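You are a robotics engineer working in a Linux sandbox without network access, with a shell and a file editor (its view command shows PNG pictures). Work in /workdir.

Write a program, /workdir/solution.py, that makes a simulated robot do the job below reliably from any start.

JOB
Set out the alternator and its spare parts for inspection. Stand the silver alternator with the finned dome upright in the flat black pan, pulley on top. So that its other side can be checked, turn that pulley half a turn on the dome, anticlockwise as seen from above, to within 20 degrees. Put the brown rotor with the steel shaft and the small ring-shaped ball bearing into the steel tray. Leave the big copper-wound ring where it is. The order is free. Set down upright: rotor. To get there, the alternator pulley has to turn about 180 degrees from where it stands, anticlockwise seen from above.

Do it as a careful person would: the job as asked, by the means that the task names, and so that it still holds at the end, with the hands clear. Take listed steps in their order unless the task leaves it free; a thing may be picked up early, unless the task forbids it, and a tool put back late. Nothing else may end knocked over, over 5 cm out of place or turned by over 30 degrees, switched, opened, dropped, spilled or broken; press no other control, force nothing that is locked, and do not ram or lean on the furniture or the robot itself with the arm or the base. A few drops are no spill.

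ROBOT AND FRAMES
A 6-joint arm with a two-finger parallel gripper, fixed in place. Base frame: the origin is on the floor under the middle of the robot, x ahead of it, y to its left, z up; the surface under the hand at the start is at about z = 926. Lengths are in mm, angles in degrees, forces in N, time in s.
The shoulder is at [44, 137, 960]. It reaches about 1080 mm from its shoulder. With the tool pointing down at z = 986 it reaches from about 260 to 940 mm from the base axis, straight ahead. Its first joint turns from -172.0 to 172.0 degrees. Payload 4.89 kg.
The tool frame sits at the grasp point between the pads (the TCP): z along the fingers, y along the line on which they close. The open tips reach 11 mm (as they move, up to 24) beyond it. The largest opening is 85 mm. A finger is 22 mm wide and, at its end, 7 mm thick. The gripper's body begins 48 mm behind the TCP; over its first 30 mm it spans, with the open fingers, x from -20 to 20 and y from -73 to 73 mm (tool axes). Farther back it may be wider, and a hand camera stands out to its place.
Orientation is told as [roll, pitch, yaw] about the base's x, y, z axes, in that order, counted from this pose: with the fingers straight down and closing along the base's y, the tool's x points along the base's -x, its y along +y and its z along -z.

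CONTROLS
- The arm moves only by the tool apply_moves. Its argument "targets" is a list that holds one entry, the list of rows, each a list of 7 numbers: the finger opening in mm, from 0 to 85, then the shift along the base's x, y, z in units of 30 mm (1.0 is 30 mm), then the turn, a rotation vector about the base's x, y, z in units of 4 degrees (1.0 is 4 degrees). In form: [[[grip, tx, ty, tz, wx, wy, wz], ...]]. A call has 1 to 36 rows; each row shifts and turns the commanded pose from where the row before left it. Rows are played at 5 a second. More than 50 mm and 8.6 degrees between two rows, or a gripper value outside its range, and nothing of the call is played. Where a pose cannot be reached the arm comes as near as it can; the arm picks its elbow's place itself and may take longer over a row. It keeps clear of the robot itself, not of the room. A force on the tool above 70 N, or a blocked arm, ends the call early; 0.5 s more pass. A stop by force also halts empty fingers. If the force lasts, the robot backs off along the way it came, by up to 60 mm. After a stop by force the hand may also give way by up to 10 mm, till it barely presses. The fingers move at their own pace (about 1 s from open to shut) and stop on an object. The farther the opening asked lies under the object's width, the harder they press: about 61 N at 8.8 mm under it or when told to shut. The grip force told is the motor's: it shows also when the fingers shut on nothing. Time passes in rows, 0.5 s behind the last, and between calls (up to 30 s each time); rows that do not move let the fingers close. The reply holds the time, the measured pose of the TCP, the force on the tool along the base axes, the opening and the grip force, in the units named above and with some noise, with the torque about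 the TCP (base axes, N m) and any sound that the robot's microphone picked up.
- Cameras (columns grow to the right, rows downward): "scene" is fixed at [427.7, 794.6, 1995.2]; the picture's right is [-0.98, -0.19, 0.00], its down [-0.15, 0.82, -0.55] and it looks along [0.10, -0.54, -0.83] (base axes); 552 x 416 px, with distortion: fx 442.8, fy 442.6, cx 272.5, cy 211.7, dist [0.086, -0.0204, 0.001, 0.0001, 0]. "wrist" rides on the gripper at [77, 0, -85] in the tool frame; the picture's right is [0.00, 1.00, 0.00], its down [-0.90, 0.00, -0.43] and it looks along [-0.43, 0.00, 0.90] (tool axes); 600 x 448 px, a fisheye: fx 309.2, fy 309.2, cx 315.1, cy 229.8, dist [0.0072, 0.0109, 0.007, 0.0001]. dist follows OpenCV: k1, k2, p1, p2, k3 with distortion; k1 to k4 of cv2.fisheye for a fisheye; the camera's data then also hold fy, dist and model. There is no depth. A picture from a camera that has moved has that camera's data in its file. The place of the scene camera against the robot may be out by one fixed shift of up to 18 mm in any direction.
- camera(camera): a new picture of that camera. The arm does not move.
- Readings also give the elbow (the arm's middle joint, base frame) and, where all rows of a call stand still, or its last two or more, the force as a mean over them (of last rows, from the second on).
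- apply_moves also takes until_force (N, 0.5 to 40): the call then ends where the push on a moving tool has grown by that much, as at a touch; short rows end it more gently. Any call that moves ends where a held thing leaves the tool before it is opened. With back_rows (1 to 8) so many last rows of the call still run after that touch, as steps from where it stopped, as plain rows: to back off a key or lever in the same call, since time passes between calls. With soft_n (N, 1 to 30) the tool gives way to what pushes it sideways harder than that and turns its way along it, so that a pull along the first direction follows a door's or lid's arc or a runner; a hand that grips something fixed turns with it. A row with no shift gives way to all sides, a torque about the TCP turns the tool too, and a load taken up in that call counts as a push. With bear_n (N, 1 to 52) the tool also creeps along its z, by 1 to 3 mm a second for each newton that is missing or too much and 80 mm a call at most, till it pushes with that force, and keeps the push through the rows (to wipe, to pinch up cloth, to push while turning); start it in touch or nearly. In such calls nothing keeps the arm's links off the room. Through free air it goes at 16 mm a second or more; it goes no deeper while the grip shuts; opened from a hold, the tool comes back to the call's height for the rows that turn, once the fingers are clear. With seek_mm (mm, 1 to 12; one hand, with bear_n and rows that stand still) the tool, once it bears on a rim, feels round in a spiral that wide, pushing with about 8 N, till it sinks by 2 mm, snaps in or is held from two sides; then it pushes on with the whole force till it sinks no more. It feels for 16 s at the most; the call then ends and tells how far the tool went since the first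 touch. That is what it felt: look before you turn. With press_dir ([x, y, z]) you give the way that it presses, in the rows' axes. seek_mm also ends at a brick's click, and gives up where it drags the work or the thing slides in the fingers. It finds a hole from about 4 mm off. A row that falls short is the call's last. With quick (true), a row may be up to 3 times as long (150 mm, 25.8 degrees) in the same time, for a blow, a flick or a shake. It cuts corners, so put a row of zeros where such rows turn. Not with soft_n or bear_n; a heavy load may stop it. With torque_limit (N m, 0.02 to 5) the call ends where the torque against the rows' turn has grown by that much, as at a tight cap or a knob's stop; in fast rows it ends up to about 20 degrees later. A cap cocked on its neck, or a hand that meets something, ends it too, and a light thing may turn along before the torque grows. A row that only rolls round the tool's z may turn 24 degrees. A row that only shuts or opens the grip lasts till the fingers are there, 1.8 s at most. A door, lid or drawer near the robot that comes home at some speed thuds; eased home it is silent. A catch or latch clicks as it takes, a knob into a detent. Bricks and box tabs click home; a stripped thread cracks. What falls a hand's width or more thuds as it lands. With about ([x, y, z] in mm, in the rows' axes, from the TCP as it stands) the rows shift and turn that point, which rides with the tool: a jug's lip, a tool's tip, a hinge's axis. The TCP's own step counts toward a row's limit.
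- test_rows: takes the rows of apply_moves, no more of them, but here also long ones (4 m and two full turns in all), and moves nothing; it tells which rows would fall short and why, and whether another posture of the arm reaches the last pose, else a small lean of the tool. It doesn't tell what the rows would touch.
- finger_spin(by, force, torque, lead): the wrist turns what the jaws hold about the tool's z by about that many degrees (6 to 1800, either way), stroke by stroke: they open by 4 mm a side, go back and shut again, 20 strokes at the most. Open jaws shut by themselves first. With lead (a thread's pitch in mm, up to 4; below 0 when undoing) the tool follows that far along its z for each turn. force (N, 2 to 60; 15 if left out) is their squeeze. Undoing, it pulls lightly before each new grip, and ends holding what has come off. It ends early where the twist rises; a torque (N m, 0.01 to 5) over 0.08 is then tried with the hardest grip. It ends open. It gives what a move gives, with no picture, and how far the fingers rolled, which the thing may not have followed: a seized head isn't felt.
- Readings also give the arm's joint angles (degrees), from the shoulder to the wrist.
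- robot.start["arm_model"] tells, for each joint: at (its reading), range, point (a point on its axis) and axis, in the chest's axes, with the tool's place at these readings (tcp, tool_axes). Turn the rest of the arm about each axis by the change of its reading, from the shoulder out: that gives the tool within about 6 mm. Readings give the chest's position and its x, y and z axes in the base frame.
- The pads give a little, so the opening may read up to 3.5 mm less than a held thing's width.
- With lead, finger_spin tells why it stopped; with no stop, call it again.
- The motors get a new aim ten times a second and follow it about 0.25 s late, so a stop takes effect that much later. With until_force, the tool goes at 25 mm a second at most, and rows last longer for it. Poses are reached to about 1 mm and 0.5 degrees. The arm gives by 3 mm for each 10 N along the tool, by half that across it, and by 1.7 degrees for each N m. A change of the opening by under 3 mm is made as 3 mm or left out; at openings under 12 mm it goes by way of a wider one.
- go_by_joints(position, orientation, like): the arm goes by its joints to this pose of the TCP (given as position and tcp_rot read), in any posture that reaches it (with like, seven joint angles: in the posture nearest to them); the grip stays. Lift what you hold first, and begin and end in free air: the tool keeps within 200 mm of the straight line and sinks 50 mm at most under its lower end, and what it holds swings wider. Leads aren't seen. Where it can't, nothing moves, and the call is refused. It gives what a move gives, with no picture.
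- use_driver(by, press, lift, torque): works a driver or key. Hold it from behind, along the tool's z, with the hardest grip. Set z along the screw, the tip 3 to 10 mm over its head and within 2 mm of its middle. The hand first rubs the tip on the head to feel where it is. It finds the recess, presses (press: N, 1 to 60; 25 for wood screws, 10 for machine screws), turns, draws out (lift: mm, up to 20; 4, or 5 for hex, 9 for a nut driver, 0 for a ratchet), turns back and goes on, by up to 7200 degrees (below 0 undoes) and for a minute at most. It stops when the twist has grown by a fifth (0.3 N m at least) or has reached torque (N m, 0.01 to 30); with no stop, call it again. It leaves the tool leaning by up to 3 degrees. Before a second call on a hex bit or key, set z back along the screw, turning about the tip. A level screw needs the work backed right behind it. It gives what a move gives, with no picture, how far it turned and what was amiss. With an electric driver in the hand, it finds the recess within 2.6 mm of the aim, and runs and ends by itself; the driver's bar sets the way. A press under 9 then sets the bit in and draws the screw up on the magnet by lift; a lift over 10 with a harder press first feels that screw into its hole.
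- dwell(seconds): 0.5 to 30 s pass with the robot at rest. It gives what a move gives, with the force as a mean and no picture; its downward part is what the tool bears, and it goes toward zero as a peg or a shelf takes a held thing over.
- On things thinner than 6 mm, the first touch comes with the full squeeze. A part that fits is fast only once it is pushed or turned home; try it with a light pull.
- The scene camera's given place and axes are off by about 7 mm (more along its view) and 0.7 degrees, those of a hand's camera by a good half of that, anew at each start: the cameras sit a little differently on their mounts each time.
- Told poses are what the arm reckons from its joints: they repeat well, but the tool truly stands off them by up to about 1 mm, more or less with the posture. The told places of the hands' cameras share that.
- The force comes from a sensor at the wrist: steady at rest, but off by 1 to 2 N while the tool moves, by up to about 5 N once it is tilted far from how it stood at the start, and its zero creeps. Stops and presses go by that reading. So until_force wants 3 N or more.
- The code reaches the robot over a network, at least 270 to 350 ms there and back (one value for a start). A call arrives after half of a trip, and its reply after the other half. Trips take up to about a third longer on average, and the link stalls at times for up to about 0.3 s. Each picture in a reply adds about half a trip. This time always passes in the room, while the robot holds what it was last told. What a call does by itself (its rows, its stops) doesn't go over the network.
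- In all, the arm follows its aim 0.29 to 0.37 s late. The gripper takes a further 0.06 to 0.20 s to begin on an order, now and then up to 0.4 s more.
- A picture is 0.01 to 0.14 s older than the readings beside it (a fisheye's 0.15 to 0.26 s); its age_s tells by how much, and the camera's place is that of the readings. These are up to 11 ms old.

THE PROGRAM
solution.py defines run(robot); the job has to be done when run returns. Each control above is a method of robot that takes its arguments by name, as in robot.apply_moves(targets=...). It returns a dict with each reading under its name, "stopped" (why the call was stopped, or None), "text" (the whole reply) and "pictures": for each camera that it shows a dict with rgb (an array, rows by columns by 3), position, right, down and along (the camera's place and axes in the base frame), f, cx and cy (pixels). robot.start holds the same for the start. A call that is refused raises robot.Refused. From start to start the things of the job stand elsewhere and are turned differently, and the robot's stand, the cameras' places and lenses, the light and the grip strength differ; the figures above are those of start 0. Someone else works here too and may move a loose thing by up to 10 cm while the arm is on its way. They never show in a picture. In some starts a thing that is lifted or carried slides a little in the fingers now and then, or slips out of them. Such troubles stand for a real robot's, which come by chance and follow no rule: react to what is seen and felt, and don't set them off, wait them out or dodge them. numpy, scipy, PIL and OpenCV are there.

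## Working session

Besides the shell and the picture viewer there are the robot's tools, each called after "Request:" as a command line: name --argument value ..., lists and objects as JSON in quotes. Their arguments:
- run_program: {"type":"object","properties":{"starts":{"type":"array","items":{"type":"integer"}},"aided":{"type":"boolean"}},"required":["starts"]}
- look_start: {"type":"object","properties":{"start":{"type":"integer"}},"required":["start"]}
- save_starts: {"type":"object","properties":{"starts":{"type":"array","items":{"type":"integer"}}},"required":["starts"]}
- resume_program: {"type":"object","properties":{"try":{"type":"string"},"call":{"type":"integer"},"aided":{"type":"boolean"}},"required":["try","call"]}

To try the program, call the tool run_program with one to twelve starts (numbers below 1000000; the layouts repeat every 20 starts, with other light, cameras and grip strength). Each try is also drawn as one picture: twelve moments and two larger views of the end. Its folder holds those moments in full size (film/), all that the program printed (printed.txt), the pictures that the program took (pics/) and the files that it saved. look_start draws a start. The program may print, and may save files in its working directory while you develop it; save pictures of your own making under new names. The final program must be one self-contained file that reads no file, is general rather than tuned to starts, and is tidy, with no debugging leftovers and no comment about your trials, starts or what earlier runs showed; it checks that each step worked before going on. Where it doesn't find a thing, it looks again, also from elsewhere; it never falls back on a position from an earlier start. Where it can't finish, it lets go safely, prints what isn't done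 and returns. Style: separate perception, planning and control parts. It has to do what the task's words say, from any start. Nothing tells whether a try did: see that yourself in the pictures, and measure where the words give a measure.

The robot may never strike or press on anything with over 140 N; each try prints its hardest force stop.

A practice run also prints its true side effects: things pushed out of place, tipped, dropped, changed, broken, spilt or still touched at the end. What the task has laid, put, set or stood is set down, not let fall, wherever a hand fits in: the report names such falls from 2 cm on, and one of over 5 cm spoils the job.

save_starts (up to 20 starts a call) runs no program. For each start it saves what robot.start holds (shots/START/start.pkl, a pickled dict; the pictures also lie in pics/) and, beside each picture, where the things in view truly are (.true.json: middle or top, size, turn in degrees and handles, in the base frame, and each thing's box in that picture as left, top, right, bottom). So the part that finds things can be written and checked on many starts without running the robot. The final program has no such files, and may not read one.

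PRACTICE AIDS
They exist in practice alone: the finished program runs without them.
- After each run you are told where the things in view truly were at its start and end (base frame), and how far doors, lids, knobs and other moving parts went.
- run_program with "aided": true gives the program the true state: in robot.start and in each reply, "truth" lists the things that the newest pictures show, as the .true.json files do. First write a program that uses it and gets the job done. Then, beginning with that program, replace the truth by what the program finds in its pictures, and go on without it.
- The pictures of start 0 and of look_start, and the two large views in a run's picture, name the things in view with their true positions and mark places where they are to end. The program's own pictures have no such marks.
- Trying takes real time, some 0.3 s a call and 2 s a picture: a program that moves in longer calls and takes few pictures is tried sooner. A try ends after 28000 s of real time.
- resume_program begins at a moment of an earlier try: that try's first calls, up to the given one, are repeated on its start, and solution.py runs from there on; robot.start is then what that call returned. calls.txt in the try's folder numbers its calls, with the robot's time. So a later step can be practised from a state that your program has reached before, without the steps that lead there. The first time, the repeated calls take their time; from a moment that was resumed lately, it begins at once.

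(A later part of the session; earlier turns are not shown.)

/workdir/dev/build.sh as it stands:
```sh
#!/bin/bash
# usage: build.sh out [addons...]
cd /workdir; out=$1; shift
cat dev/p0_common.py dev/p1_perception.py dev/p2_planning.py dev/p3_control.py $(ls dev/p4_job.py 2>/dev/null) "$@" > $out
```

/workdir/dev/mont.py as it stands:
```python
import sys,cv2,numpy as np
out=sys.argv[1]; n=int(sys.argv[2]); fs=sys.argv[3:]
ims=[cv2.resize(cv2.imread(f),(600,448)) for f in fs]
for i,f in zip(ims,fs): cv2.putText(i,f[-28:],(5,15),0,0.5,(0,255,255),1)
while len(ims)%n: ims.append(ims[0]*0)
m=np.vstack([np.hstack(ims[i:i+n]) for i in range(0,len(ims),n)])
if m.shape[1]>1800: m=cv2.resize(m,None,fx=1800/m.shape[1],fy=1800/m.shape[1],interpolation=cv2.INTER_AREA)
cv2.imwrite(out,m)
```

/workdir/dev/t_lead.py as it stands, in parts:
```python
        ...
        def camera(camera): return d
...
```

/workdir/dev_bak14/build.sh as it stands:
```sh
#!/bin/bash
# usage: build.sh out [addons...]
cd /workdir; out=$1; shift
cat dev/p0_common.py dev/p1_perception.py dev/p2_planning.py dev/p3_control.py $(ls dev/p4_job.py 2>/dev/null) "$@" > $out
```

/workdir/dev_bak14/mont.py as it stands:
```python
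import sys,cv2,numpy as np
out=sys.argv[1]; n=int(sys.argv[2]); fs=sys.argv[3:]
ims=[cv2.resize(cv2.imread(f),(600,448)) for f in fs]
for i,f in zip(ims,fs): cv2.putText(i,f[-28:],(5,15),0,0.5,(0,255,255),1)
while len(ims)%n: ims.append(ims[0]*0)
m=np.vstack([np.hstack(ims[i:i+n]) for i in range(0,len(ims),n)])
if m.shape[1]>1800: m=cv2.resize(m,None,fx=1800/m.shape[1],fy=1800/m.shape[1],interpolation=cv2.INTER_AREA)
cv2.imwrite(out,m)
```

```bash
cd /workdir && grep -n "feel_bench" runs/022_start310/log.txt; tail -32 runs/022_start310/log.txt | cut -c1-260; python dev/mont.py /tmp/m.png 3 runs/021_start310/pics/{085,089,100,104,107,117,120,124,137,140,143,157}_wrist.png
```

```text
30:   >> feel_bench (np.float64(923.3), [923.0, 1051.0], [array([ 73.9,  -0.7, -78.8]), array([ 74.2,  -0.8, -79.2]), array([ 74. ,  -0.6, -79.1])])
   >> study ('tray', True, (array([541.8,  87.2]), -91.4, 'ERR', array([1.8, 1.2])), 12, 0.0)
41 apply 11  t 99.3 [806.7, 113.3, 1099.2] [-0.1, 9.7, 170.0] F [-0.1, 0.4, 0.1] T [-0.1, -0.01, 0.03] w 85.1 0.2  
42 apply 3  t 101.0 [806.6, 113.4, 1099.2] [-0.2, 9.8, 169.9] F [-0.04, 0.25, 0.15] T [-0.04, -0.02, 0.03] w 85.1 0.0  
43 camera {'camera': 'wrist'}
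   >> study ('bearing', True, (array([866.3, 102.8]), 0.0, 'ERR', array([1.3, 0.8])), 12, 0.0)
   >> transfer ('bearing', (Grasp(xy=array([866.3, 102.8]), heading=np.int64(-12), lean=np.int64(0)), np.float64(3.549719191640954)), None)
44 apply 6  t 105.3 [866.2, 103.0, 1016.5] [0.1, -0.1, 168.2] F [-0.3, -0.4, 0.0] T [0.03, -0.03, 0.02] w 85.1 0.1  
45 apply 3  t 107.0 [866.2, 103.2, 1016.5] [0.1, -0.1, 168.3] F [-0.1, -0.26, -0.19] T [-0.03, 0.02, 0.01] w 85.1 0.0  
46 camera {'camera': 'wrist'}
47 apply 14 {'until_force': 10} t 111.5 [866.1, 102.9, 947.3] [0.1, 0.2, 167.9] F [0.7, 0.2, 0.4] T [-0.05, 0.12, 0.03] w 66.1 0.0  
48 apply 3  t 113.7 [866.1, 102.9, 947.5] [0.1, 0.2, 167.9] F [0.42, 0.01, 0.64] T [-0.05, 0.08, 0.04] w 47.6 51.4  
   >> take_hold ('bearing', Grasp(xy=array([865.9, 102.7]), heading=np.int64(-12), lean=np.int64(0)))
49 apply 5  t 115.8 [866.3, 103.2, 956.8] [0.2, 0.2, 167.9] F [0.3, -0.8, -1.0] T [0.09, 0.05, 0.01] w 47.6 51.3  
      TRUE ball bearing [865.0, 103.0, 940.0, -95.0, 0, 0]
50 apply 3  t 117.4 [866.3, 103.2, 956.8] [0.2, 0.2, 167.9] F [0.44, -0.66, -0.81] T [0.07, 0.04, 0.0] w 47.6 51.1  
51 apply 7  t 120.0 [866.3, 102.9, 1003.1] [0.2, 0.2, 167.9] F [0.3, -0.7, -1.2] T [0.05, 0.07, 0.0] w 47.6 51.2  
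      TRUE ball bearing [865.0, 103.0, 986.0, -95.0, 0, 0]
52 apply 14  t 123.9 [543.6, 154.3, 1002.8] [-0.3, 0.0, 108.6] F [0.4, -0.6, -0.8] T [0.07, 0.06, 0.03] w 47.6 51.8  
      TRUE ball bearing [543.0, 155.0, 985.0, -154.0, 0, 0]
53 apply 3  t 125.5 [543.7, 154.2, 1002.7] [-0.3, -0.1, 108.6] F [0.49, -0.71, -0.81] T [0.09, 0.09, 0.03] w 47.6 50.8  
54 camera {'camera': 'wrist'}
   >> container_moved False
55 apply 20 {'until_force': 4} t 130.2 [543.9, 154.4, 951.6] [-0.2, -0.1, 108.6] F [0.7, 0.6, 1.2] T [-0.07, 0.1, 0.06] w 47.6 51.3 stopped in row 15: the force on the tool changed by as much as was asked; the commanded pose now lies on the row's line, as far 
      TRUE ball bearing [543.0, 156.0, 934.0, -154.0, 0, 0]
56 apply 8 {'until_force': 4} t 131.6 [543.9, 154.4, 951.6] [-0.2, -0.1, 108.6] F [0.5, 0.4, 1.2] T [-0.05, 0.09, 0.05] w 47.6 51.3 stopped in row 3: the force on the tool changed by as much as was asked; the commanded pose now lies on the row's line, as far a
57 apply 3  t 133.6 [543.9, 154.4, 951.6] [-0.2, -0.1, 108.6] F [0.3, 0.24, 0.4] T [0.02, 0.08, 0.05] w 66.9 0.0  
58 apply 7  t 136.0 [543.3, 154.5, 1021.3] [-0.2, -0.1, 108.6] F [-0.2, -0.3, -0.5] T [0.02, -0.01, 0.01] w 66.9 0.0  
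59 apply 6  t 138.3 [513.2, 207.5, 1098.8] [0.2, 10.1, 119.9] F [-0.4, -0.1, -1.0] T [-0.01, -0.06, 0.01] w 85.1 0.1  
60 apply 3  t 140.0 [513.2, 207.5, 1098.7] [0.2, 10.0, 119.9] F [-0.23, -0.33, -1.08] T [0.03, 0.01, 0.02] w 85.1 0.1  
61 camera {'camera': 'wrist'}
   >> study ('bearing', True, (array([545.1, 155.4]), 0.0, 'ERR', array([ 2.1, -0.6])), 12, 0.0)
PRINT Not done: putting the rotor into the tray, standing the alternator in the pan, turning the pulley.
```

View /tmp/m.png

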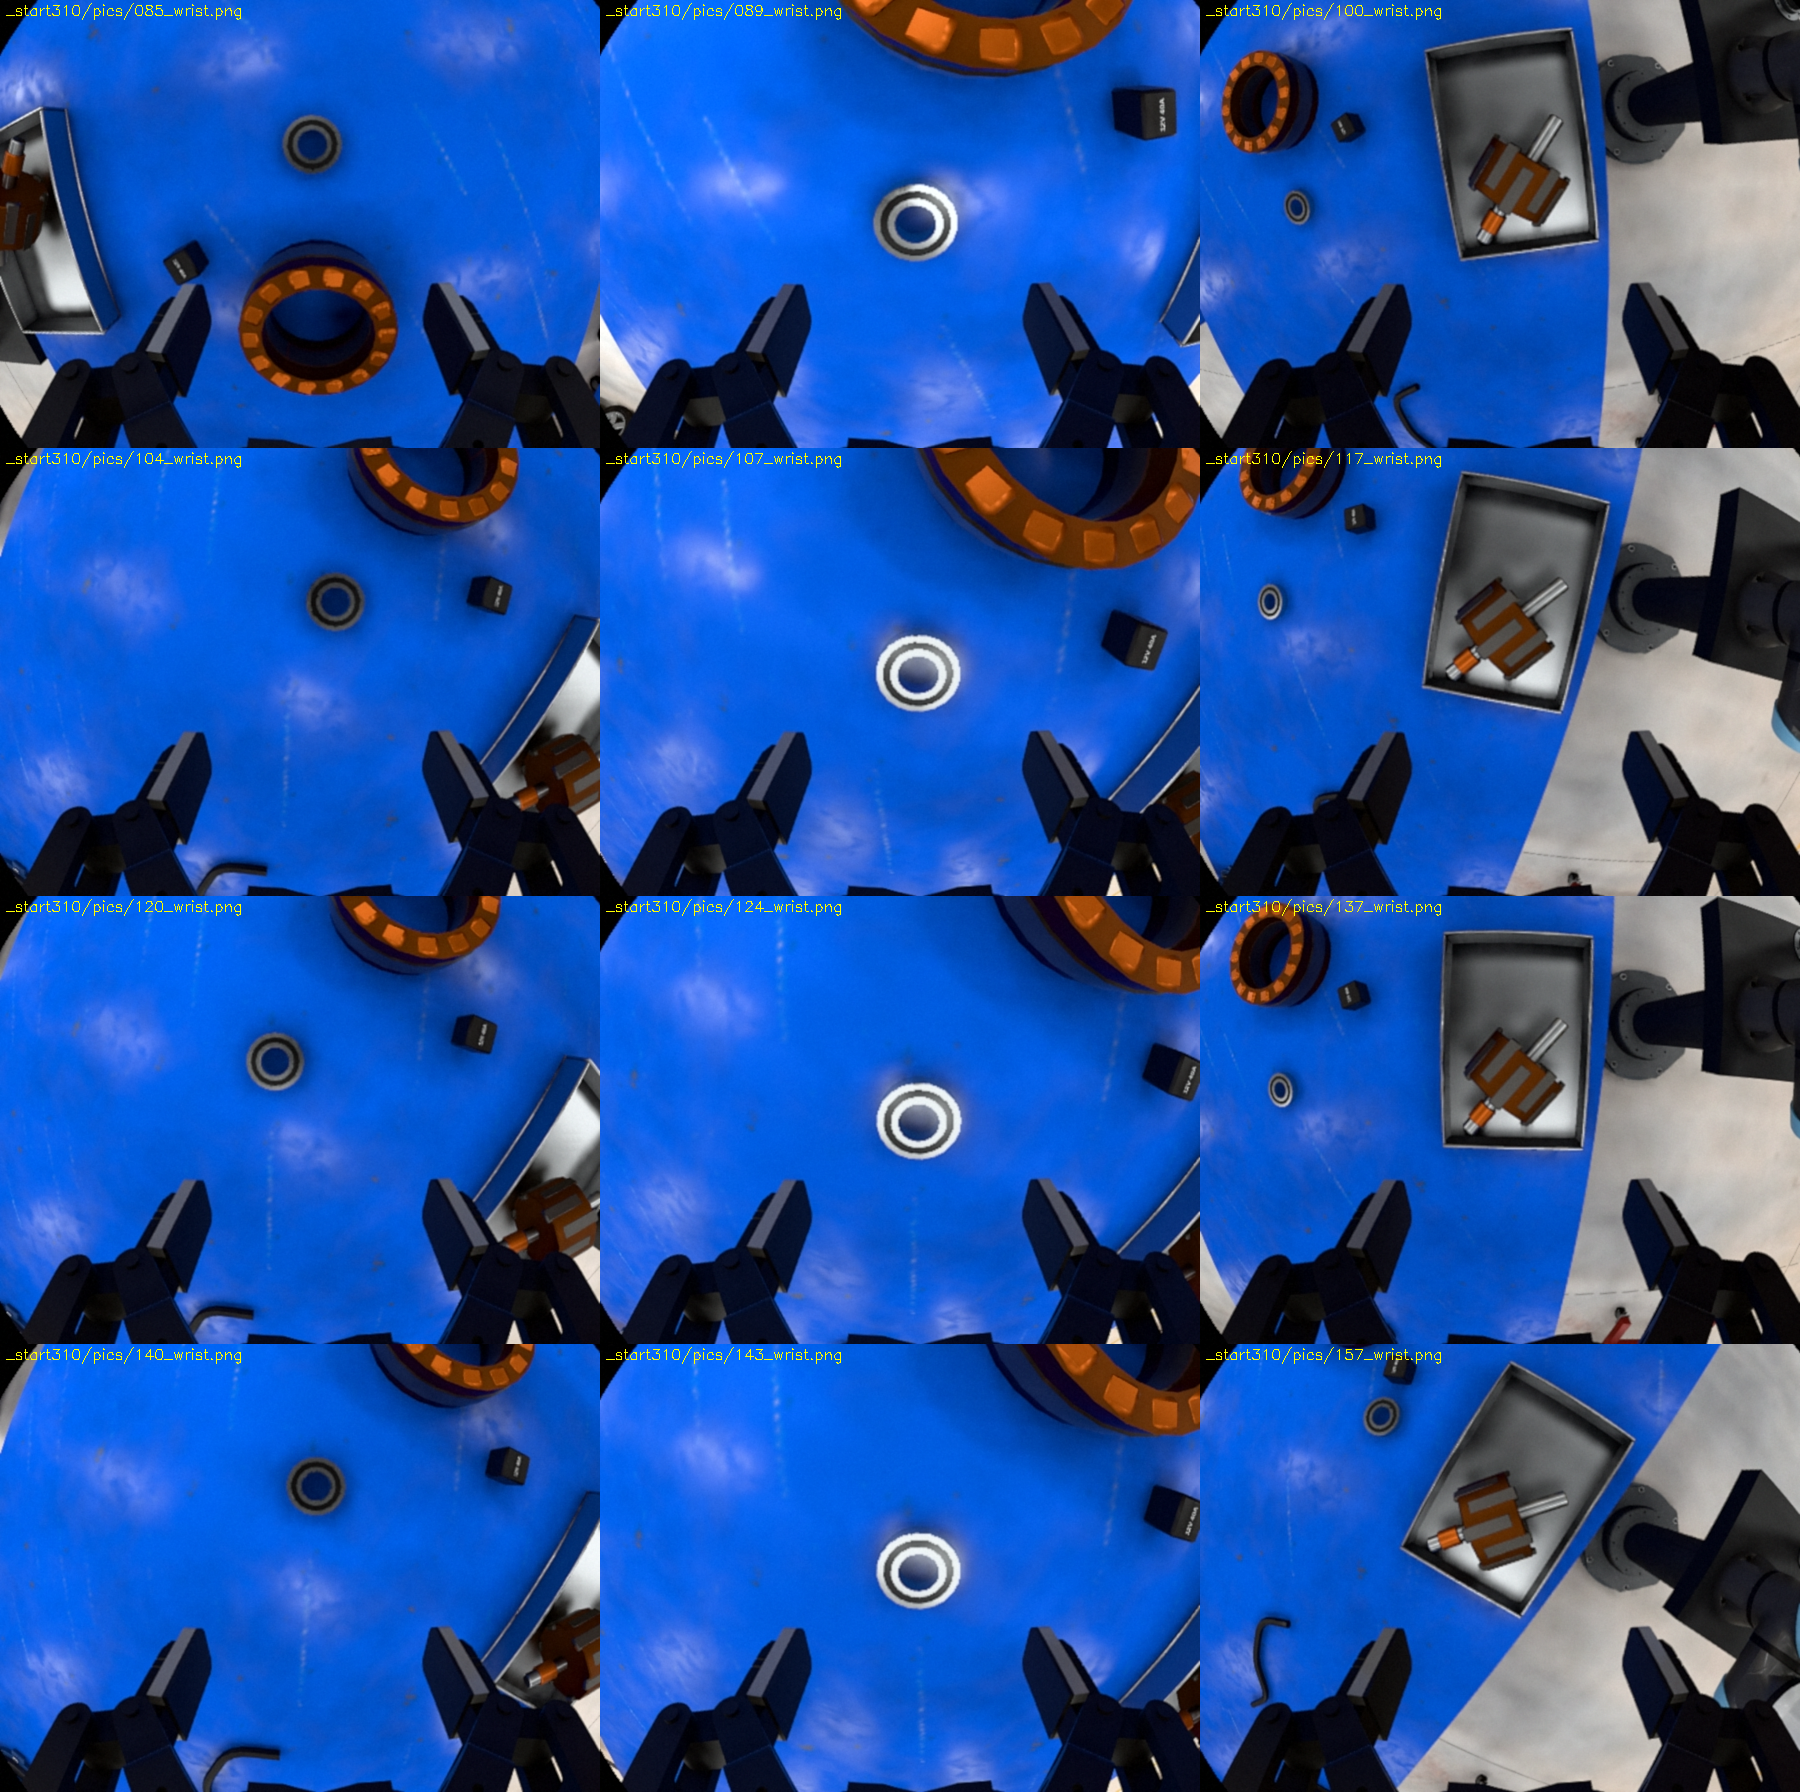

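```bash
cd /workdir && cat > solution.py <<'EOF'
def show(d):
    print({k: d.get(k) for k in ('clock','position','tcp_rot','contact_force','width','gripper_force','stopped')})
    print([l for l in d.get('text','').split('\n') if 'sound' in l or 'heard' in l or 'micro' in l])
    print([(t['name'], t.get('centre'), t.get('tilt')) for t in d.get('truth', []) if 'bearing' in t['name']])
def run(robot):
    show(robot.start)
    show(robot.camera(camera='wrist'))
    raise RuntimeError('probe only')
EOF
```

```text
(no output)
```

Request:
resume_program --try "021_start310" --call 69 --aided true

```text
start 310: the program crashed; ended at 166 s after 1 calls; force stops 0; side effects: bearing small is still touched; picture: runs/023_start310/film.png
truly, at the start (base frame, mm): alternator middle [931.0, -578.0, 987.0], turned 31.0 degrees; drip pan top [572.0, -473.0, 927.0], turned -178.0 degrees; alternator pulley middle [931.0, -578.0, 1067.0], turned to -0.0 degrees (shut 0.0, open 360.0); alternator rotor middle [621.0, -207.0, 968.0], turned -98.0 degrees; tray far top [540.0, 86.0, 927.0], turned -92.0 degrees; ball bearing middle [865.0, 102.0, 930.0], turned -95.0 degrees
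truly, at the end (base frame, mm): alternator middle [931.0, -578.0, 987.0], turned 31.0 degrees; drip pan top [572.0, -473.0, 927.0], turned -178.0 degrees; alternator pulley middle [931.0, -578.0, 1067.0], turned to -0.0 degrees (shut 0.0, open 360.0); alternator rotor middle [541.0, 124.0, 972.0], turned -131.0 degrees; tray far top [540.0, 86.0, 927.0], turned -92.0 degrees; ball bearing middle [864.0, 102.0, 930.0], turned -95.0 degrees; stator winding middle [843.0, -46.0, 954.0], turned -94.0 degrees; relay middle [733.0, 22.0, 939.0], turned -74.0 degrees; steel parts tray middle [540.0, 86.0, 943.0], turned -92.0 degrees; breather pipe middle [793.0, 545.0, 930.0], turned -94.0 degrees
truly, parts that move: alternator pulley turns from 0 (shut) to 360 (open) degrees: -0 at the start, -0 to -0 on the way, -0 at the end
{'clock': 165.7, 'position': [864.6, 102.9, 946.4], 'tcp_rot': [-0.1, 0.3, 91.8], 'contact_force': [-0.8, -0.4, 0.1], 'width': 47.6, 'gripper_force': 50.4, 'stopped': None}
[]
[('ball bearing', [864.0, 102.0, 930.0], 0)]
{'clock': None, 'position': None, 'tcp_rot': None, 'contact_force': None, 'width': None, 'gripper_force': None, 'stopped': None}
[]
[('ball bearing', [864.0, 102.0, 930.0], 0)]
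Traceback (most recent call last):
  File "solution.py", line 8, in run
    raise RuntimeError('probe only')
RuntimeError: probe only
```

Request:
resume_program --try "021_start310" --call 83 --aided true

```text
start 310: the program crashed; ended at 197 s after 1 calls; force stops 0; side effects: none; picture: runs/024_start310/film.png
truly, at the start (base frame, mm): alternator middle [931.0, -578.0, 987.0], turned 31.0 degrees; drip pan top [572.0, -473.0, 927.0], turned -178.0 degrees; alternator pulley middle [931.0, -578.0, 1067.0], turned to -0.0 degrees (shut 0.0, open 360.0); alternator rotor middle [621.0, -207.0, 968.0], turned -98.0 degrees; tray far top [540.0, 86.0, 927.0], turned -92.0 degrees; ball bearing middle [865.0, 102.0, 930.0], turned -95.0 degrees
truly, at the end (base frame, mm): alternator middle [931.0, -578.0, 987.0], turned 31.0 degrees; drip pan top [572.0, -473.0, 927.0], turned -178.0 degrees; alternator pulley middle [931.0, -578.0, 1067.0], turned to -0.0 degrees (shut 0.0, open 360.0); alternator rotor middle [541.0, 124.0, 972.0], turned -131.0 degrees; tray far top [540.0, 86.0, 927.0], turned -92.0 degrees; ball bearing middle [906.0, 142.0, 930.0], turned -96.0 degrees; relay middle [733.0, 22.0, 939.0], turned -74.0 degrees; stator winding middle [843.0, -46.0, 954.0], turned -94.0 degrees; steel parts tray middle [540.0, 86.0, 943.0], turned -92.0 degrees; breather pipe middle [793.0, 545.0, 930.0], turned -94.0 degrees
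truly, parts that move: alternator pulley turns from 0 (shut) to 360 (open) degrees: -0 at the start, -0 to -0 on the way, -0 at the end
{'clock': 195.8, 'position': [847.6, 101.9, 942.3], 'tcp_rot': [-0.2, 0.1, 114.3], 'contact_force': [0.0, -0.3, 0.0], 'width': 66.4, 'gripper_force': 0.0, 'stopped': None}
[]
[('ball bearing', [906.0, 142.0, 930.0], 0)]
{'clock': None, 'position': None, 'tcp_rot': None, 'contact_force': None, 'width': None, 'gripper_force': None, 'stopped': None}
[]
[('ball bearing', [906.0, 142.0, 930.0], 0)]
Traceback (most recent call last):
  File "solution.py", line 8, in run
    raise RuntimeError('probe only')
RuntimeError: probe only
```

```bash
cd /workdir && dev/build.sh solution.py && cp solution.py dev/good_v3.py && awk 'length>100' solution.py; wc -l solution.py; python - <<'EOF'
import ast,re,collections
src=open('/workdir/solution.py').read(); t=ast.parse(src)
defs=[]
for n in ast.walk(t):
    if isinstance(n,(ast.FunctionDef,ast.ClassDef)): defs.append(n.name)
for n in t.body:
    if isinstance(n,ast.Assign): defs+= [x.id for x in n.targets if isinstance(x,ast.Name)]
    if isinstance(n,(ast.Import,ast.ImportFrom)): defs+=[a.asname or a.name for a in n.names]
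c=collections.Counter(re.findall(r'\w+',src))
print('unused:',[d for d in defs if c[d]<2])
for f in ast.walk(t):
    if isinstance(f,ast.FunctionDef):
        st={x.id for x in ast.walk(f) if isinstance(x,ast.Name) and isinstance(x.ctx,ast.Store)}|{a.arg for a in f.args.args}
        ld={x.id for x in ast.walk(f) if isinstance(x,ast.Name) and isinstance(x.ctx,ast.Load)}
        u=st-ld-{'_','self'}
        if u: print(f.name,u)
EOF
grep -n -i "truth\|open(\|imwrite\|pickle\|debug" solution.py
```

```text
1586 solution.py
unused: []
```

Request:
run_program --starts '[400,401,402,403,404,405,406,407,408,409]' --aided false

```text
start 400: the program ran to its end; ended at 386 s after 159 calls; force stops 0; side effects: none; picture: runs/025_start400/film.png
truly, at the start (base frame, mm): alternator middle [390.0, 358.0, 990.0], turned -170.0 degrees; drip pan top [912.0, 382.0, 930.0], turned 76.0 degrees; alternator pulley middle [390.0, 358.0, 1069.0], turned to -0.0 degrees (shut 0.0, open 360.0); alternator rotor middle [394.0, 86.0, 970.0], turned 142.0 degrees; tray far top [982.0, -117.0, 930.0], turned -13.0 degrees; ball bearing middle [717.0, -178.0, 933.0], turned -8.0 degrees; stator winding middle [602.0, -51.0, 957.0], turned 94.0 degrees
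truly, at the end (base frame, mm): alternator middle [876.0, 309.0, 994.0], turned 174.0 degrees; drip pan top [912.0, 382.0, 930.0], turned 76.0 degrees; alternator pulley middle [876.0, 309.0, 1073.0], turned to 178.5 degrees (shut 0.0, open 360.0); alternator rotor middle [1007.0, -122.0, 974.0], turned -53.0 degrees; ball bearing middle [918.0, -101.0, 937.0], turned 25.0 degrees; drip pan middle [912.0, 382.0, 941.0], turned 76.0 degrees
truly, parts that move: alternator pulley turns from 0 (shut) to 360 (open) degrees: -0 at the start, -2.7 to 178.5 on the way, 178.5 at the end
Setback in putting the rotor into the tray: the rotor is not where it was measured.
All is set out.

start 401: the program ran to its end; ended at 411 s after 173 calls; force stops 0; side effects: none; picture: runs/025_start401/film.png
truly, at the start (base frame, mm): alternator middle [461.0, -856.0, 992.0], turned 166.0 degrees; drip pan top [228.0, -535.0, 932.0], turned -140.0 degrees; alternator pulley middle [461.0, -856.0, 1071.0], turned to -0.0 degrees (shut 0.0, open 360.0); alternator rotor middle [704.0, -670.0, 972.0], turned 43.0 degrees; tray far top [557.0, -212.0, 932.0], turned -52.0 degrees; ball bearing middle [843.0, -347.0, 934.0], turned -176.0 degrees; steel parts tray middle [557.0, -212.0, 948.0], turned -52.0 degrees; drip pan middle [228.0, -535.0, 943.0], turned -140.0 degrees; relay middle [649.0, -385.0, 944.0], turned -118.0 degrees; stator winding middle [682.0, -510.0, 959.0], turned -138.0 degrees
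truly, at the end (base frame, mm): alternator middle [228.0, -535.0, 996.0], turned 164.0 degrees; alternator pulley middle [228.0, -535.0, 1075.0], turned to 182.2 degrees (shut 0.0, open 360.0); alternator rotor middle [565.0, -224.0, 976.0], turned 98.0 degrees; ball bearing middle [513.0, -158.0, 938.0], turned -178.0 degrees; drip pan middle [228.0, -535.0, 943.0], turned -140.0 degrees
truly, parts that move: alternator pulley turns from 0 (shut) to 360 (open) degrees: -0 at the start, -0.2 to 182.2 on the way, 182.2 at the end
Setback in putting the bearing into the tray: the fingers closed to 0 mm, which is not the bearing.
Setback in putting the bearing into the tray: the bearing slipped out of the fingers.
All is set out.

start 402: the program ran to its end; ended at 387 s after 152 calls; force stops 0; side effects: none; picture: runs/025_start402/film.png
truly, at the start (base frame, mm): alternator middle [417.0, 383.0, 991.0], turned 21.0 degrees; drip pan top [887.0, 227.0, 931.0], turned -177.0 degrees; alternator pulley middle [417.0, 383.0, 1071.0], turned to -0.0 degrees (shut 0.0, open 360.0); alternator rotor middle [497.0, 5.0, 972.0], turned -22.0 degrees; tray far top [914.0, -168.0, 931.0], turned 119.0 degrees; ball bearing middle [602.0, -316.0, 934.0], turned -114.0 degrees
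truly, at the end (base frame, mm): alternator middle [832.0, 225.0, 995.0], turned 16.0 degrees; drip pan top [887.0, 227.0, 931.0], turned -177.0 degrees; alternator pulley middle [832.0, 225.0, 1075.0], turned to 180.7 degrees (shut 0.0, open 360.0); alternator rotor middle [910.0, -178.0, 976.0], turned -60.0 degrees; tray far top [914.0, -168.0, 931.0], turned 119.0 degrees; ball bearing middle [880.0, -108.0, 938.0], turned -90.0 degrees; drip pan middle [887.0, 227.0, 942.0], turned -177.0 degrees
truly, parts that move: alternator pulley turns from 0 (shut) to 360 (open) degrees: -0 at the start, -0.1 to 180.7 on the way, 180.7 at the end
All is set out.

start 403: the program ran to its end; ended at 342 s after 153 calls; force stops 0; side effects: none; picture: runs/025_start403/film.png
truly, at the start (base frame, mm): alternator middle [399.0, -810.0, 992.0], turned 127.0 degrees; drip pan top [39.0, -664.0, 932.0], turned 35.0 degrees; alternator pulley middle [399.0, -810.0, 1072.0], turned to -0.0 degrees (shut 0.0, open 360.0); alternator rotor middle [589.0, -719.0, 973.0], turned -5.0 degrees; tray far top [423.0, -297.0, 932.0], turned -84.0 degrees; ball bearing middle [799.0, -496.0, 935.0], turned -108.0 degrees; steel parts tray middle [423.0, -297.0, 948.0], turned -84.0 degrees; relay middle [622.0, -392.0, 944.0], turned -118.0 degrees; stator winding middle [655.0, -518.0, 959.0], turned -138.0 degrees
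truly, at the end (base frame, mm): alternator middle [38.0, -663.0, 996.0], turned 97.0 degrees; alternator pulley middle [38.0, -663.0, 1076.0], turned to 182.5 degrees (shut 0.0, open 360.0); alternator rotor middle [426.0, -313.0, 977.0], turned -63.0 degrees; ball bearing middle [419.0, -230.0, 939.0], turned -107.0 degrees; drip pan middle [39.0, -664.0, 943.0], turned 35.0 degrees
truly, parts that move: alternator pulley turns from 0 (shut) to 360 (open) degrees: -0 at the start, -0.2 to 182.5 on the way, 182.5 at the end
Setback in putting the bearing into the tray: the bearing slipped out of the fingers.
All is set out.

start 404: the program ran to its end; ended at 343 s after 136 calls; force stops 0; side effects: none; picture: runs/025_start404/film.png
truly, at the start (base frame, mm): alternator middle [446.0, -912.0, 1003.0], turned -53.0 degrees; drip pan top [115.0, -657.0, 943.0], turned -146.0 degrees; alternator pulley middle [446.0, -912.0, 1082.0], turned to -0.0 degrees (shut 0.0, open 360.0); alternator rotor middle [633.0, -740.0, 983.0], turned 94.0 degrees; tray far top [486.0, -339.0, 943.0], turned 42.0 degrees; ball bearing middle [785.0, -386.0, 945.0], turned 169.0 degrees; steel parts tray middle [486.0, -339.0, 959.0], turned 42.0 degrees
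truly, at the end (base frame, mm): alternator middle [115.0, -654.0, 1007.0], turned -54.0 degrees; alternator pulley middle [115.0, -654.0, 1086.0], turned to 181.8 degrees (shut 0.0, open 360.0); alternator rotor middle [498.0, -325.0, 987.0], turned 72.0 degrees; tray far top [486.0, -339.0, 943.0], turned 42.0 degrees; ball bearing middle [435.0, -383.0, 949.0], turned 123.0 degrees; drip pan middle [115.0, -656.0, 954.0], turned -146.0 degrees
truly, parts that move: alternator pulley turns from 0 (shut) to 360 (open) degrees: -0 at the start, -0 to 181.8 on the way, 181.8 at the end
All is set out.

start 405: the program ran to its end; ended at 353 s after 159 calls; force stops 0; side effects: none; picture: runs/025_start405/film.png
truly, at the start (base frame, mm): alternator middle [441.0, 318.0, 991.0], turned -171.0 degrees; drip pan top [924.0, 133.0, 931.0], turned 156.0 degrees; alternator pulley middle [441.0, 318.0, 1071.0], turned to -0.0 degrees (shut 0.0, open 360.0); alternator rotor middle [471.0, 72.0, 972.0], turned -25.0 degrees; tray far top [815.0, -379.0, 931.0], turned -23.0 degrees; ball bearing middle [611.0, -391.0, 934.0], turned -86.0 degrees
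truly, at the end (base frame, mm): alternator middle [851.0, 154.0, 995.0], turned -172.0 degrees; drip pan top [924.0, 133.0, 931.0], turned 156.0 degrees; alternator pulley middle [851.0, 154.0, 1075.0], turned to 179.8 degrees (shut 0.0, open 360.0); alternator rotor middle [831.0, -387.0, 976.0], turned -53.0 degrees; tray far top [815.0, -379.0, 931.0], turned -23.0 degrees; ball bearing middle [755.0, -354.0, 938.0], turned -79.0 degrees; drip pan middle [924.0, 133.0, 942.0], turned 156.0 degrees
truly, parts that move: alternator pulley turns from 0 (shut) to 360 (open) degrees: -0 at the start, -0 to 179.8 on the way, 179.8 at the end
Setback in putting the bearing into the tray: the fingers closed to 0 mm, which is not the bearing.
All is set out.

start 406: the program ran to its end; ended at 356 s after 152 calls; force stops 0; side effects: bearing small tipped; picture: runs/025_start406/film.png
truly, at the start (base frame, mm): alternator middle [510.0, -862.0, 988.0], turned -22.0 degrees; drip pan top [355.0, -461.0, 928.0], turned 44.0 degrees; alternator pulley middle [510.0, -862.0, 1067.0], turned to -0.0 degrees (shut 0.0, open 360.0); alternator rotor middle [800.0, -548.0, 968.0], turned 60.0 degrees; tray far top [582.0, -150.0, 928.0], turned 76.0 degrees; ball bearing middle [855.0, -113.0, 931.0], turned -30.0 degrees
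truly, at the end (base frame, mm): alternator middle [355.0, -463.0, 992.0], turned -18.0 degrees; alternator pulley middle [355.0, -463.0, 1071.0], turned to 182.2 degrees (shut 0.0, open 360.0); alternator rotor middle [585.0, -143.0, 972.0], turned 75.0 degrees; tray far top [582.0, -150.0, 928.0], turned 76.0 degrees; ball bearing middle [574.0, -217.0, 935.0], turned 17.0 degrees; drip pan middle [355.0, -461.0, 939.0], turned 44.0 degrees
truly, parts that move: alternator pulley turns from 0 (shut) to 360 (open) degrees: -0 at the start, -0 to 182.2 on the way, 182.2 at the end
Setback in putting the bearing into the tray: the fingers closed to 0 mm, which is not the bearing.
All is set out.

start 407: the program ran to its end; ended at 329 s after 142 calls; force stops 0; side effects: none; picture: runs/025_start407/film.png
truly, at the start (base frame, mm): alternator middle [665.0, -675.0, 990.0], turned -96.0 degrees; drip pan top [361.0, -352.0, 930.0], turned -118.0 degrees; alternator pulley middle [665.0, -675.0, 1069.0], turned to -0.0 degrees (shut 0.0, open 360.0); alternator rotor middle [873.0, -372.0, 970.0], turned -152.0 degrees; tray far top [760.0, 79.0, 930.0], turned -131.0 degrees; ball bearing middle [940.0, 217.0, 932.0], turned -29.0 degrees; drip pan middle [361.0, -352.0, 941.0], turned -118.0 degrees
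truly, at the end (base frame, mm): alternator middle [362.0, -349.0, 994.0], turned -102.0 degrees; alternator pulley middle [362.0, -349.0, 1073.0], turned to 180.2 degrees (shut 0.0, open 360.0); alternator rotor middle [749.0, 69.0, 974.0], turned -152.0 degrees; ball bearing middle [815.0, 101.0, 936.0], turned -28.0 degrees; drip pan middle [362.0, -352.0, 941.0], turned -118.0 degrees
truly, parts that move: alternator pulley turns from 0 (shut) to 360 (open) degrees: -0 at the start, -1.2 to 180.2 on the way, 180.2 at the end
All is set out.

start 408: the program ran to its end; ended at 355 s after 142 calls; force stops 0; side effects: none; picture: runs/025_start408/film.png
truly, at the start (base frame, mm): alternator middle [480.0, 565.0, 994.0], turned -127.0 degrees; drip pan top [845.0, 273.0, 934.0], turned -26.0 degrees; alternator pulley middle [480.0, 565.0, 1073.0], turned to -0.0 degrees (shut 0.0, open 360.0); alternator rotor middle [416.0, 133.0, 975.0], turned 66.0 degrees; tray far top [894.0, -162.0, 934.0], turned 166.0 degrees; ball bearing middle [409.0, -170.0, 937.0], turned 56.0 degrees; stator winding middle [586.0, -79.0, 961.0], turned 90.0 degrees
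truly, at the end (base frame, mm): alternator middle [809.0, 272.0, 998.0], turned -129.0 degrees; alternator pulley middle [809.0, 272.0, 1077.0], turned to 176.3 degrees (shut 0.0, open 360.0); alternator rotor middle [899.0, -164.0, 979.0], turned -34.0 degrees; tray far top [894.0, -162.0, 934.0], turned 166.0 degrees; ball bearing middle [829.0, -145.0, 941.0], turned 90.0 degrees; drip pan middle [845.0, 273.0, 945.0], turned -26.0 degrees
truly, parts that move: alternator pulley turns from 0 (shut) to 360 (open) degrees: -0 at the start, -2.8 to 176.6 on the way, 176.3 at the end
All is set out.

start 409: the program ran to its end; ended at 333 s after 149 calls; force stops 0; side effects: none; picture: runs/025_start409/film.png
truly, at the start (base frame, mm): alternator middle [351.0, -898.0, 995.0], turned -113.0 degrees; drip pan top [313.0, -487.0, 935.0], turned -137.0 degrees; alternator pulley middle [351.0, -898.0, 1074.0], turned to -0.0 degrees (shut 0.0, open 360.0); alternator rotor middle [742.0, -684.0, 975.0], turned 51.0 degrees; tray far top [580.0, -208.0, 935.0], turned -140.0 degrees; ball bearing middle [650.0, -429.0, 938.0], turned -173.0 degrees; drip pan middle [313.0, -487.0, 946.0], turned -137.0 degrees
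truly, at the end (base frame, mm): alternator middle [312.0, -485.0, 999.0], turned -111.0 degrees; alternator pulley middle [312.0, -485.0, 1078.0], turned to 181.1 degrees (shut 0.0, open 360.0); alternator rotor middle [591.0, -198.0, 979.0], turned 70.0 degrees; tray far top [580.0, -208.0, 935.0], turned -140.0 degrees; ball bearing middle [528.0, -253.0, 942.0], turned -147.0 degrees; drip pan middle [313.0, -487.0, 946.0], turned -137.0 degrees
truly, parts that move: alternator pulley turns from 0 (shut) to 360 (open) degrees: -0 at the start, -0.6 to 181.1 on the way, 181.1 at the end
Setback in putting the bearing into the tray: the fingers closed to 0 mm, which is not the bearing.
All is set out.
```

```bash
cd /workdir && grep -c . runs/*/printed.txt >/dev/null; for d in runs/0*_start*; do n=$(grep -c "closed to 0 mm, which is not the bearing" $d/printed.txt 2>/dev/null); s=$(grep -c "bearing slipped" $d/printed.txt 2>/dev/null); r=$(grep -c "rotor slipped" $d/printed.txt 2>/dev/null); a=$(grep -c "alternator slipped" $d/printed.txt 2>/dev/null); echo "$(basename $d) $n $s $r $a"; done | awk '{t++; if($2+$3+$4+$5>0) printf "%s z%d b%d r%d a%d | ", $1,$2,$3,$4,$5} END{print "\n total", t}'; for s in 401 405 406 409; do echo == $s; awk '{d=$2-p; p=$2; printf "%s:%s%.1f ", $1, ($4=="camera"?"C":""), d}' runs/025_start$s/calls.txt | cut -d' ' -f38-80; echo; ls runs/025_start$s/pics | grep png | tr '\n' ' ' | cut -c150-420; echo; done
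```

```text
010_start1 z1 b0 r0 a1 | 010_start12 z1 b1 r0 a0 | 010_start4 z1 b0 r0 a0 | 011_start11 z1 b0 r0 a0 | 011_start13 z0 b1 r0 a0 | 011_start16 z0 b0 r0 a2 | 011_start21 z1 b0 r0 a0 | 011_start30 z1 b0 r0 a0 | 011_start8 z1 b0 r1 a0 | 012_start1 z0 b0 r2 a0 | 012_start6 z0 b0 r0 a1 | 012_start7 z0 b0 r0 a1 | 013_start1 z1 b0 r1 a0 | 013_start11 z1 b1 r0 a0 | 013_start19 z0 b0 r1 a0 | 013_start3 z0 b0 r1 a0 | 013_start6 z0 b0 r0 a1 | 013_start7 z0 b0 r0 a1 | 013_start9 z0 b1 r0 a0 | 014_start123 z0 b1 r0 a0 | 014_start130 z1 b0 r0 a0 | 014_start132 z0 b1 r0 a0 | 014_start134 z0 b1 r0 a1 | 015_start201 z1 b0 r1 a0 | 015_start202 z0 b0 r0 a1 | 015_start203 z0 b1 r0 a0 | 015_start205 z1 b1 r1 a0 | 015_start209 z0 b1 r0 a1 | 016_start205 z0 b0 r0 a1 | 016_start208 z0 b1 r0 a0 | 016_start209 z0 b0 r1 a0 | 020_start310 z1 b4 r0 a0 | 020_start311 z0 b0 r0 a1 | 020_start315 z0 b1 r0 a0 | 021_start310 z1 b3 r0 a0 | 025_start401 z1 b1 r0 a0 | 025_start403 z0 b1 r0 a0 | 025_start405 z1 b0 r0 a0 | 025_start406 z1 b0 r0 a0 | 025_start409 z1 b0 r0 a0 | 
 total 112
== 401
38:3.6 39:1.7 40:C0.3 41:5.1 42:1.6 43:C0.4 44:4.2 45:2.7 46:2.8 47:2.6 48:3.8 49:1.6 50:C0.4 51:3.6 52:1.7 53:C0.4 54:2.6 55:1.6 56:C0.4 57:4.8 58:1.7 59:C0.5 60:4.1 61:2.3 62:2.1 63:1.7 64:2.9 65:2.6 66:1.7 67:2.6 68:2.5 69:3.0 70:1.7 71:C0.4 72:3.3 73:1.7 74:C0.4 75:2.4 76:1.8 77:C0.3 78:5.7 79:1.7 80:C0.5

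.png 054_wrist.png 058_wrist.png 067_wrist.png 071_wrist.png 074_wrist.png 078_wrist.png 093_wrist.png 097_wrist.png 100_wrist.png 104_wrist.png 114_wrist.png 122_wrist.png 125_wrist.png 129_wrist.png 134_wrist.png 143_wrist.png 151_wrist.png 155_wrist.png 158_wrist.png 

== 405
38:3.0 39:1.5 40:C0.3 41:5.4 42:1.5 43:C0.3 44:4.2 45:2.2 46:2.5 47:2.3 48:2.7 49:1.5 50:C0.3 51:3.4 52:1.5 53:C0.3 54:5.8 55:1.4 56:C0.3 57:4.2 58:2.7 59:1.9 60:1.4 61:2.6 62:2.9 63:1.4 64:C0.4 65:4.1 66:1.3 67:1.9 68:2.3 69:2.1 70:1.5 71:C0.3 72:2.4 73:1.5 74:C0.3 75:4.6 76:1.5 77:C0.3 78:4.3 79:1.5 80:C0.3

.png 053_wrist.png 057_wrist.png 066_wrist.png 070_wrist.png 074_wrist.png 084_wrist.png 092_wrist.png 096_wrist.png 099_wrist.png 103_wrist.png 113_wrist.png 121_wrist.png 125_wrist.png 128_wrist.png 132_wrist.png 141_wrist.png 149_wrist.png 152_wrist.png 156_wrist.png 

== 406
38:12.7 39:1.6 40:C0.3 41:3.4 42:1.6 43:C0.3 44:8.5 45:1.5 46:C0.3 47:4.3 48:2.4 49:2.9 50:2.3 51:2.9 52:1.6 53:C0.3 54:3.7 55:1.5 56:C0.3 57:5.7 58:1.6 59:C0.3 60:4.3 61:2.5 62:1.9 63:1.6 64:2.8 65:4.2 66:1.6 67:C0.4 68:4.4 69:1.4 70:2.0 71:2.4 72:2.1 73:1.7 74:C0.4 75:2.7 76:1.6 77:C0.4 78:4.2 79:1.5 80:C0.4

.png 054_wrist.png 058_wrist.png 062_wrist.png 071_wrist.png 075_wrist.png 079_wrist.png 089_wrist.png 097_wrist.png 101_wrist.png 104_wrist.png 109_wrist.png 119_wrist.png 127_wrist.png 130_wrist.png 134_wrist.png 137_wrist.png 146_wrist.png 154_wrist.png 158_wrist.png 

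== 409
38:3.2 39:1.6 40:C0.4 41:4.4 42:1.6 43:C0.3 44:4.3 45:3.0 46:2.6 47:2.3 48:3.3 49:1.6 50:C0.3 51:3.1 52:1.5 53:C0.4 54:4.5 55:1.6 56:C0.4 57:4.0 58:2.4 59:2.0 60:1.6 61:2.5 62:2.8 63:1.6 64:C0.4 65:4.3 66:1.4 67:2.0 68:2.5 69:2.2 70:1.6 71:C0.3 72:2.5 73:1.6 74:C0.4 75:4.0 76:1.6 77:C0.3 78:3.1 79:1.5 80:C0.4

.png 054_wrist.png 058_wrist.png 067_wrist.png 071_wrist.png 075_wrist.png 085_wrist.png 093_wrist.png 097_wrist.png 100_wrist.png 104_wrist.png 114_wrist.png 122_wrist.png 125_wrist.png 129_wrist.png 132_wrist.png 142_wrist.png 150_wrist.png 153_wrist.png 156_wrist.png 
```

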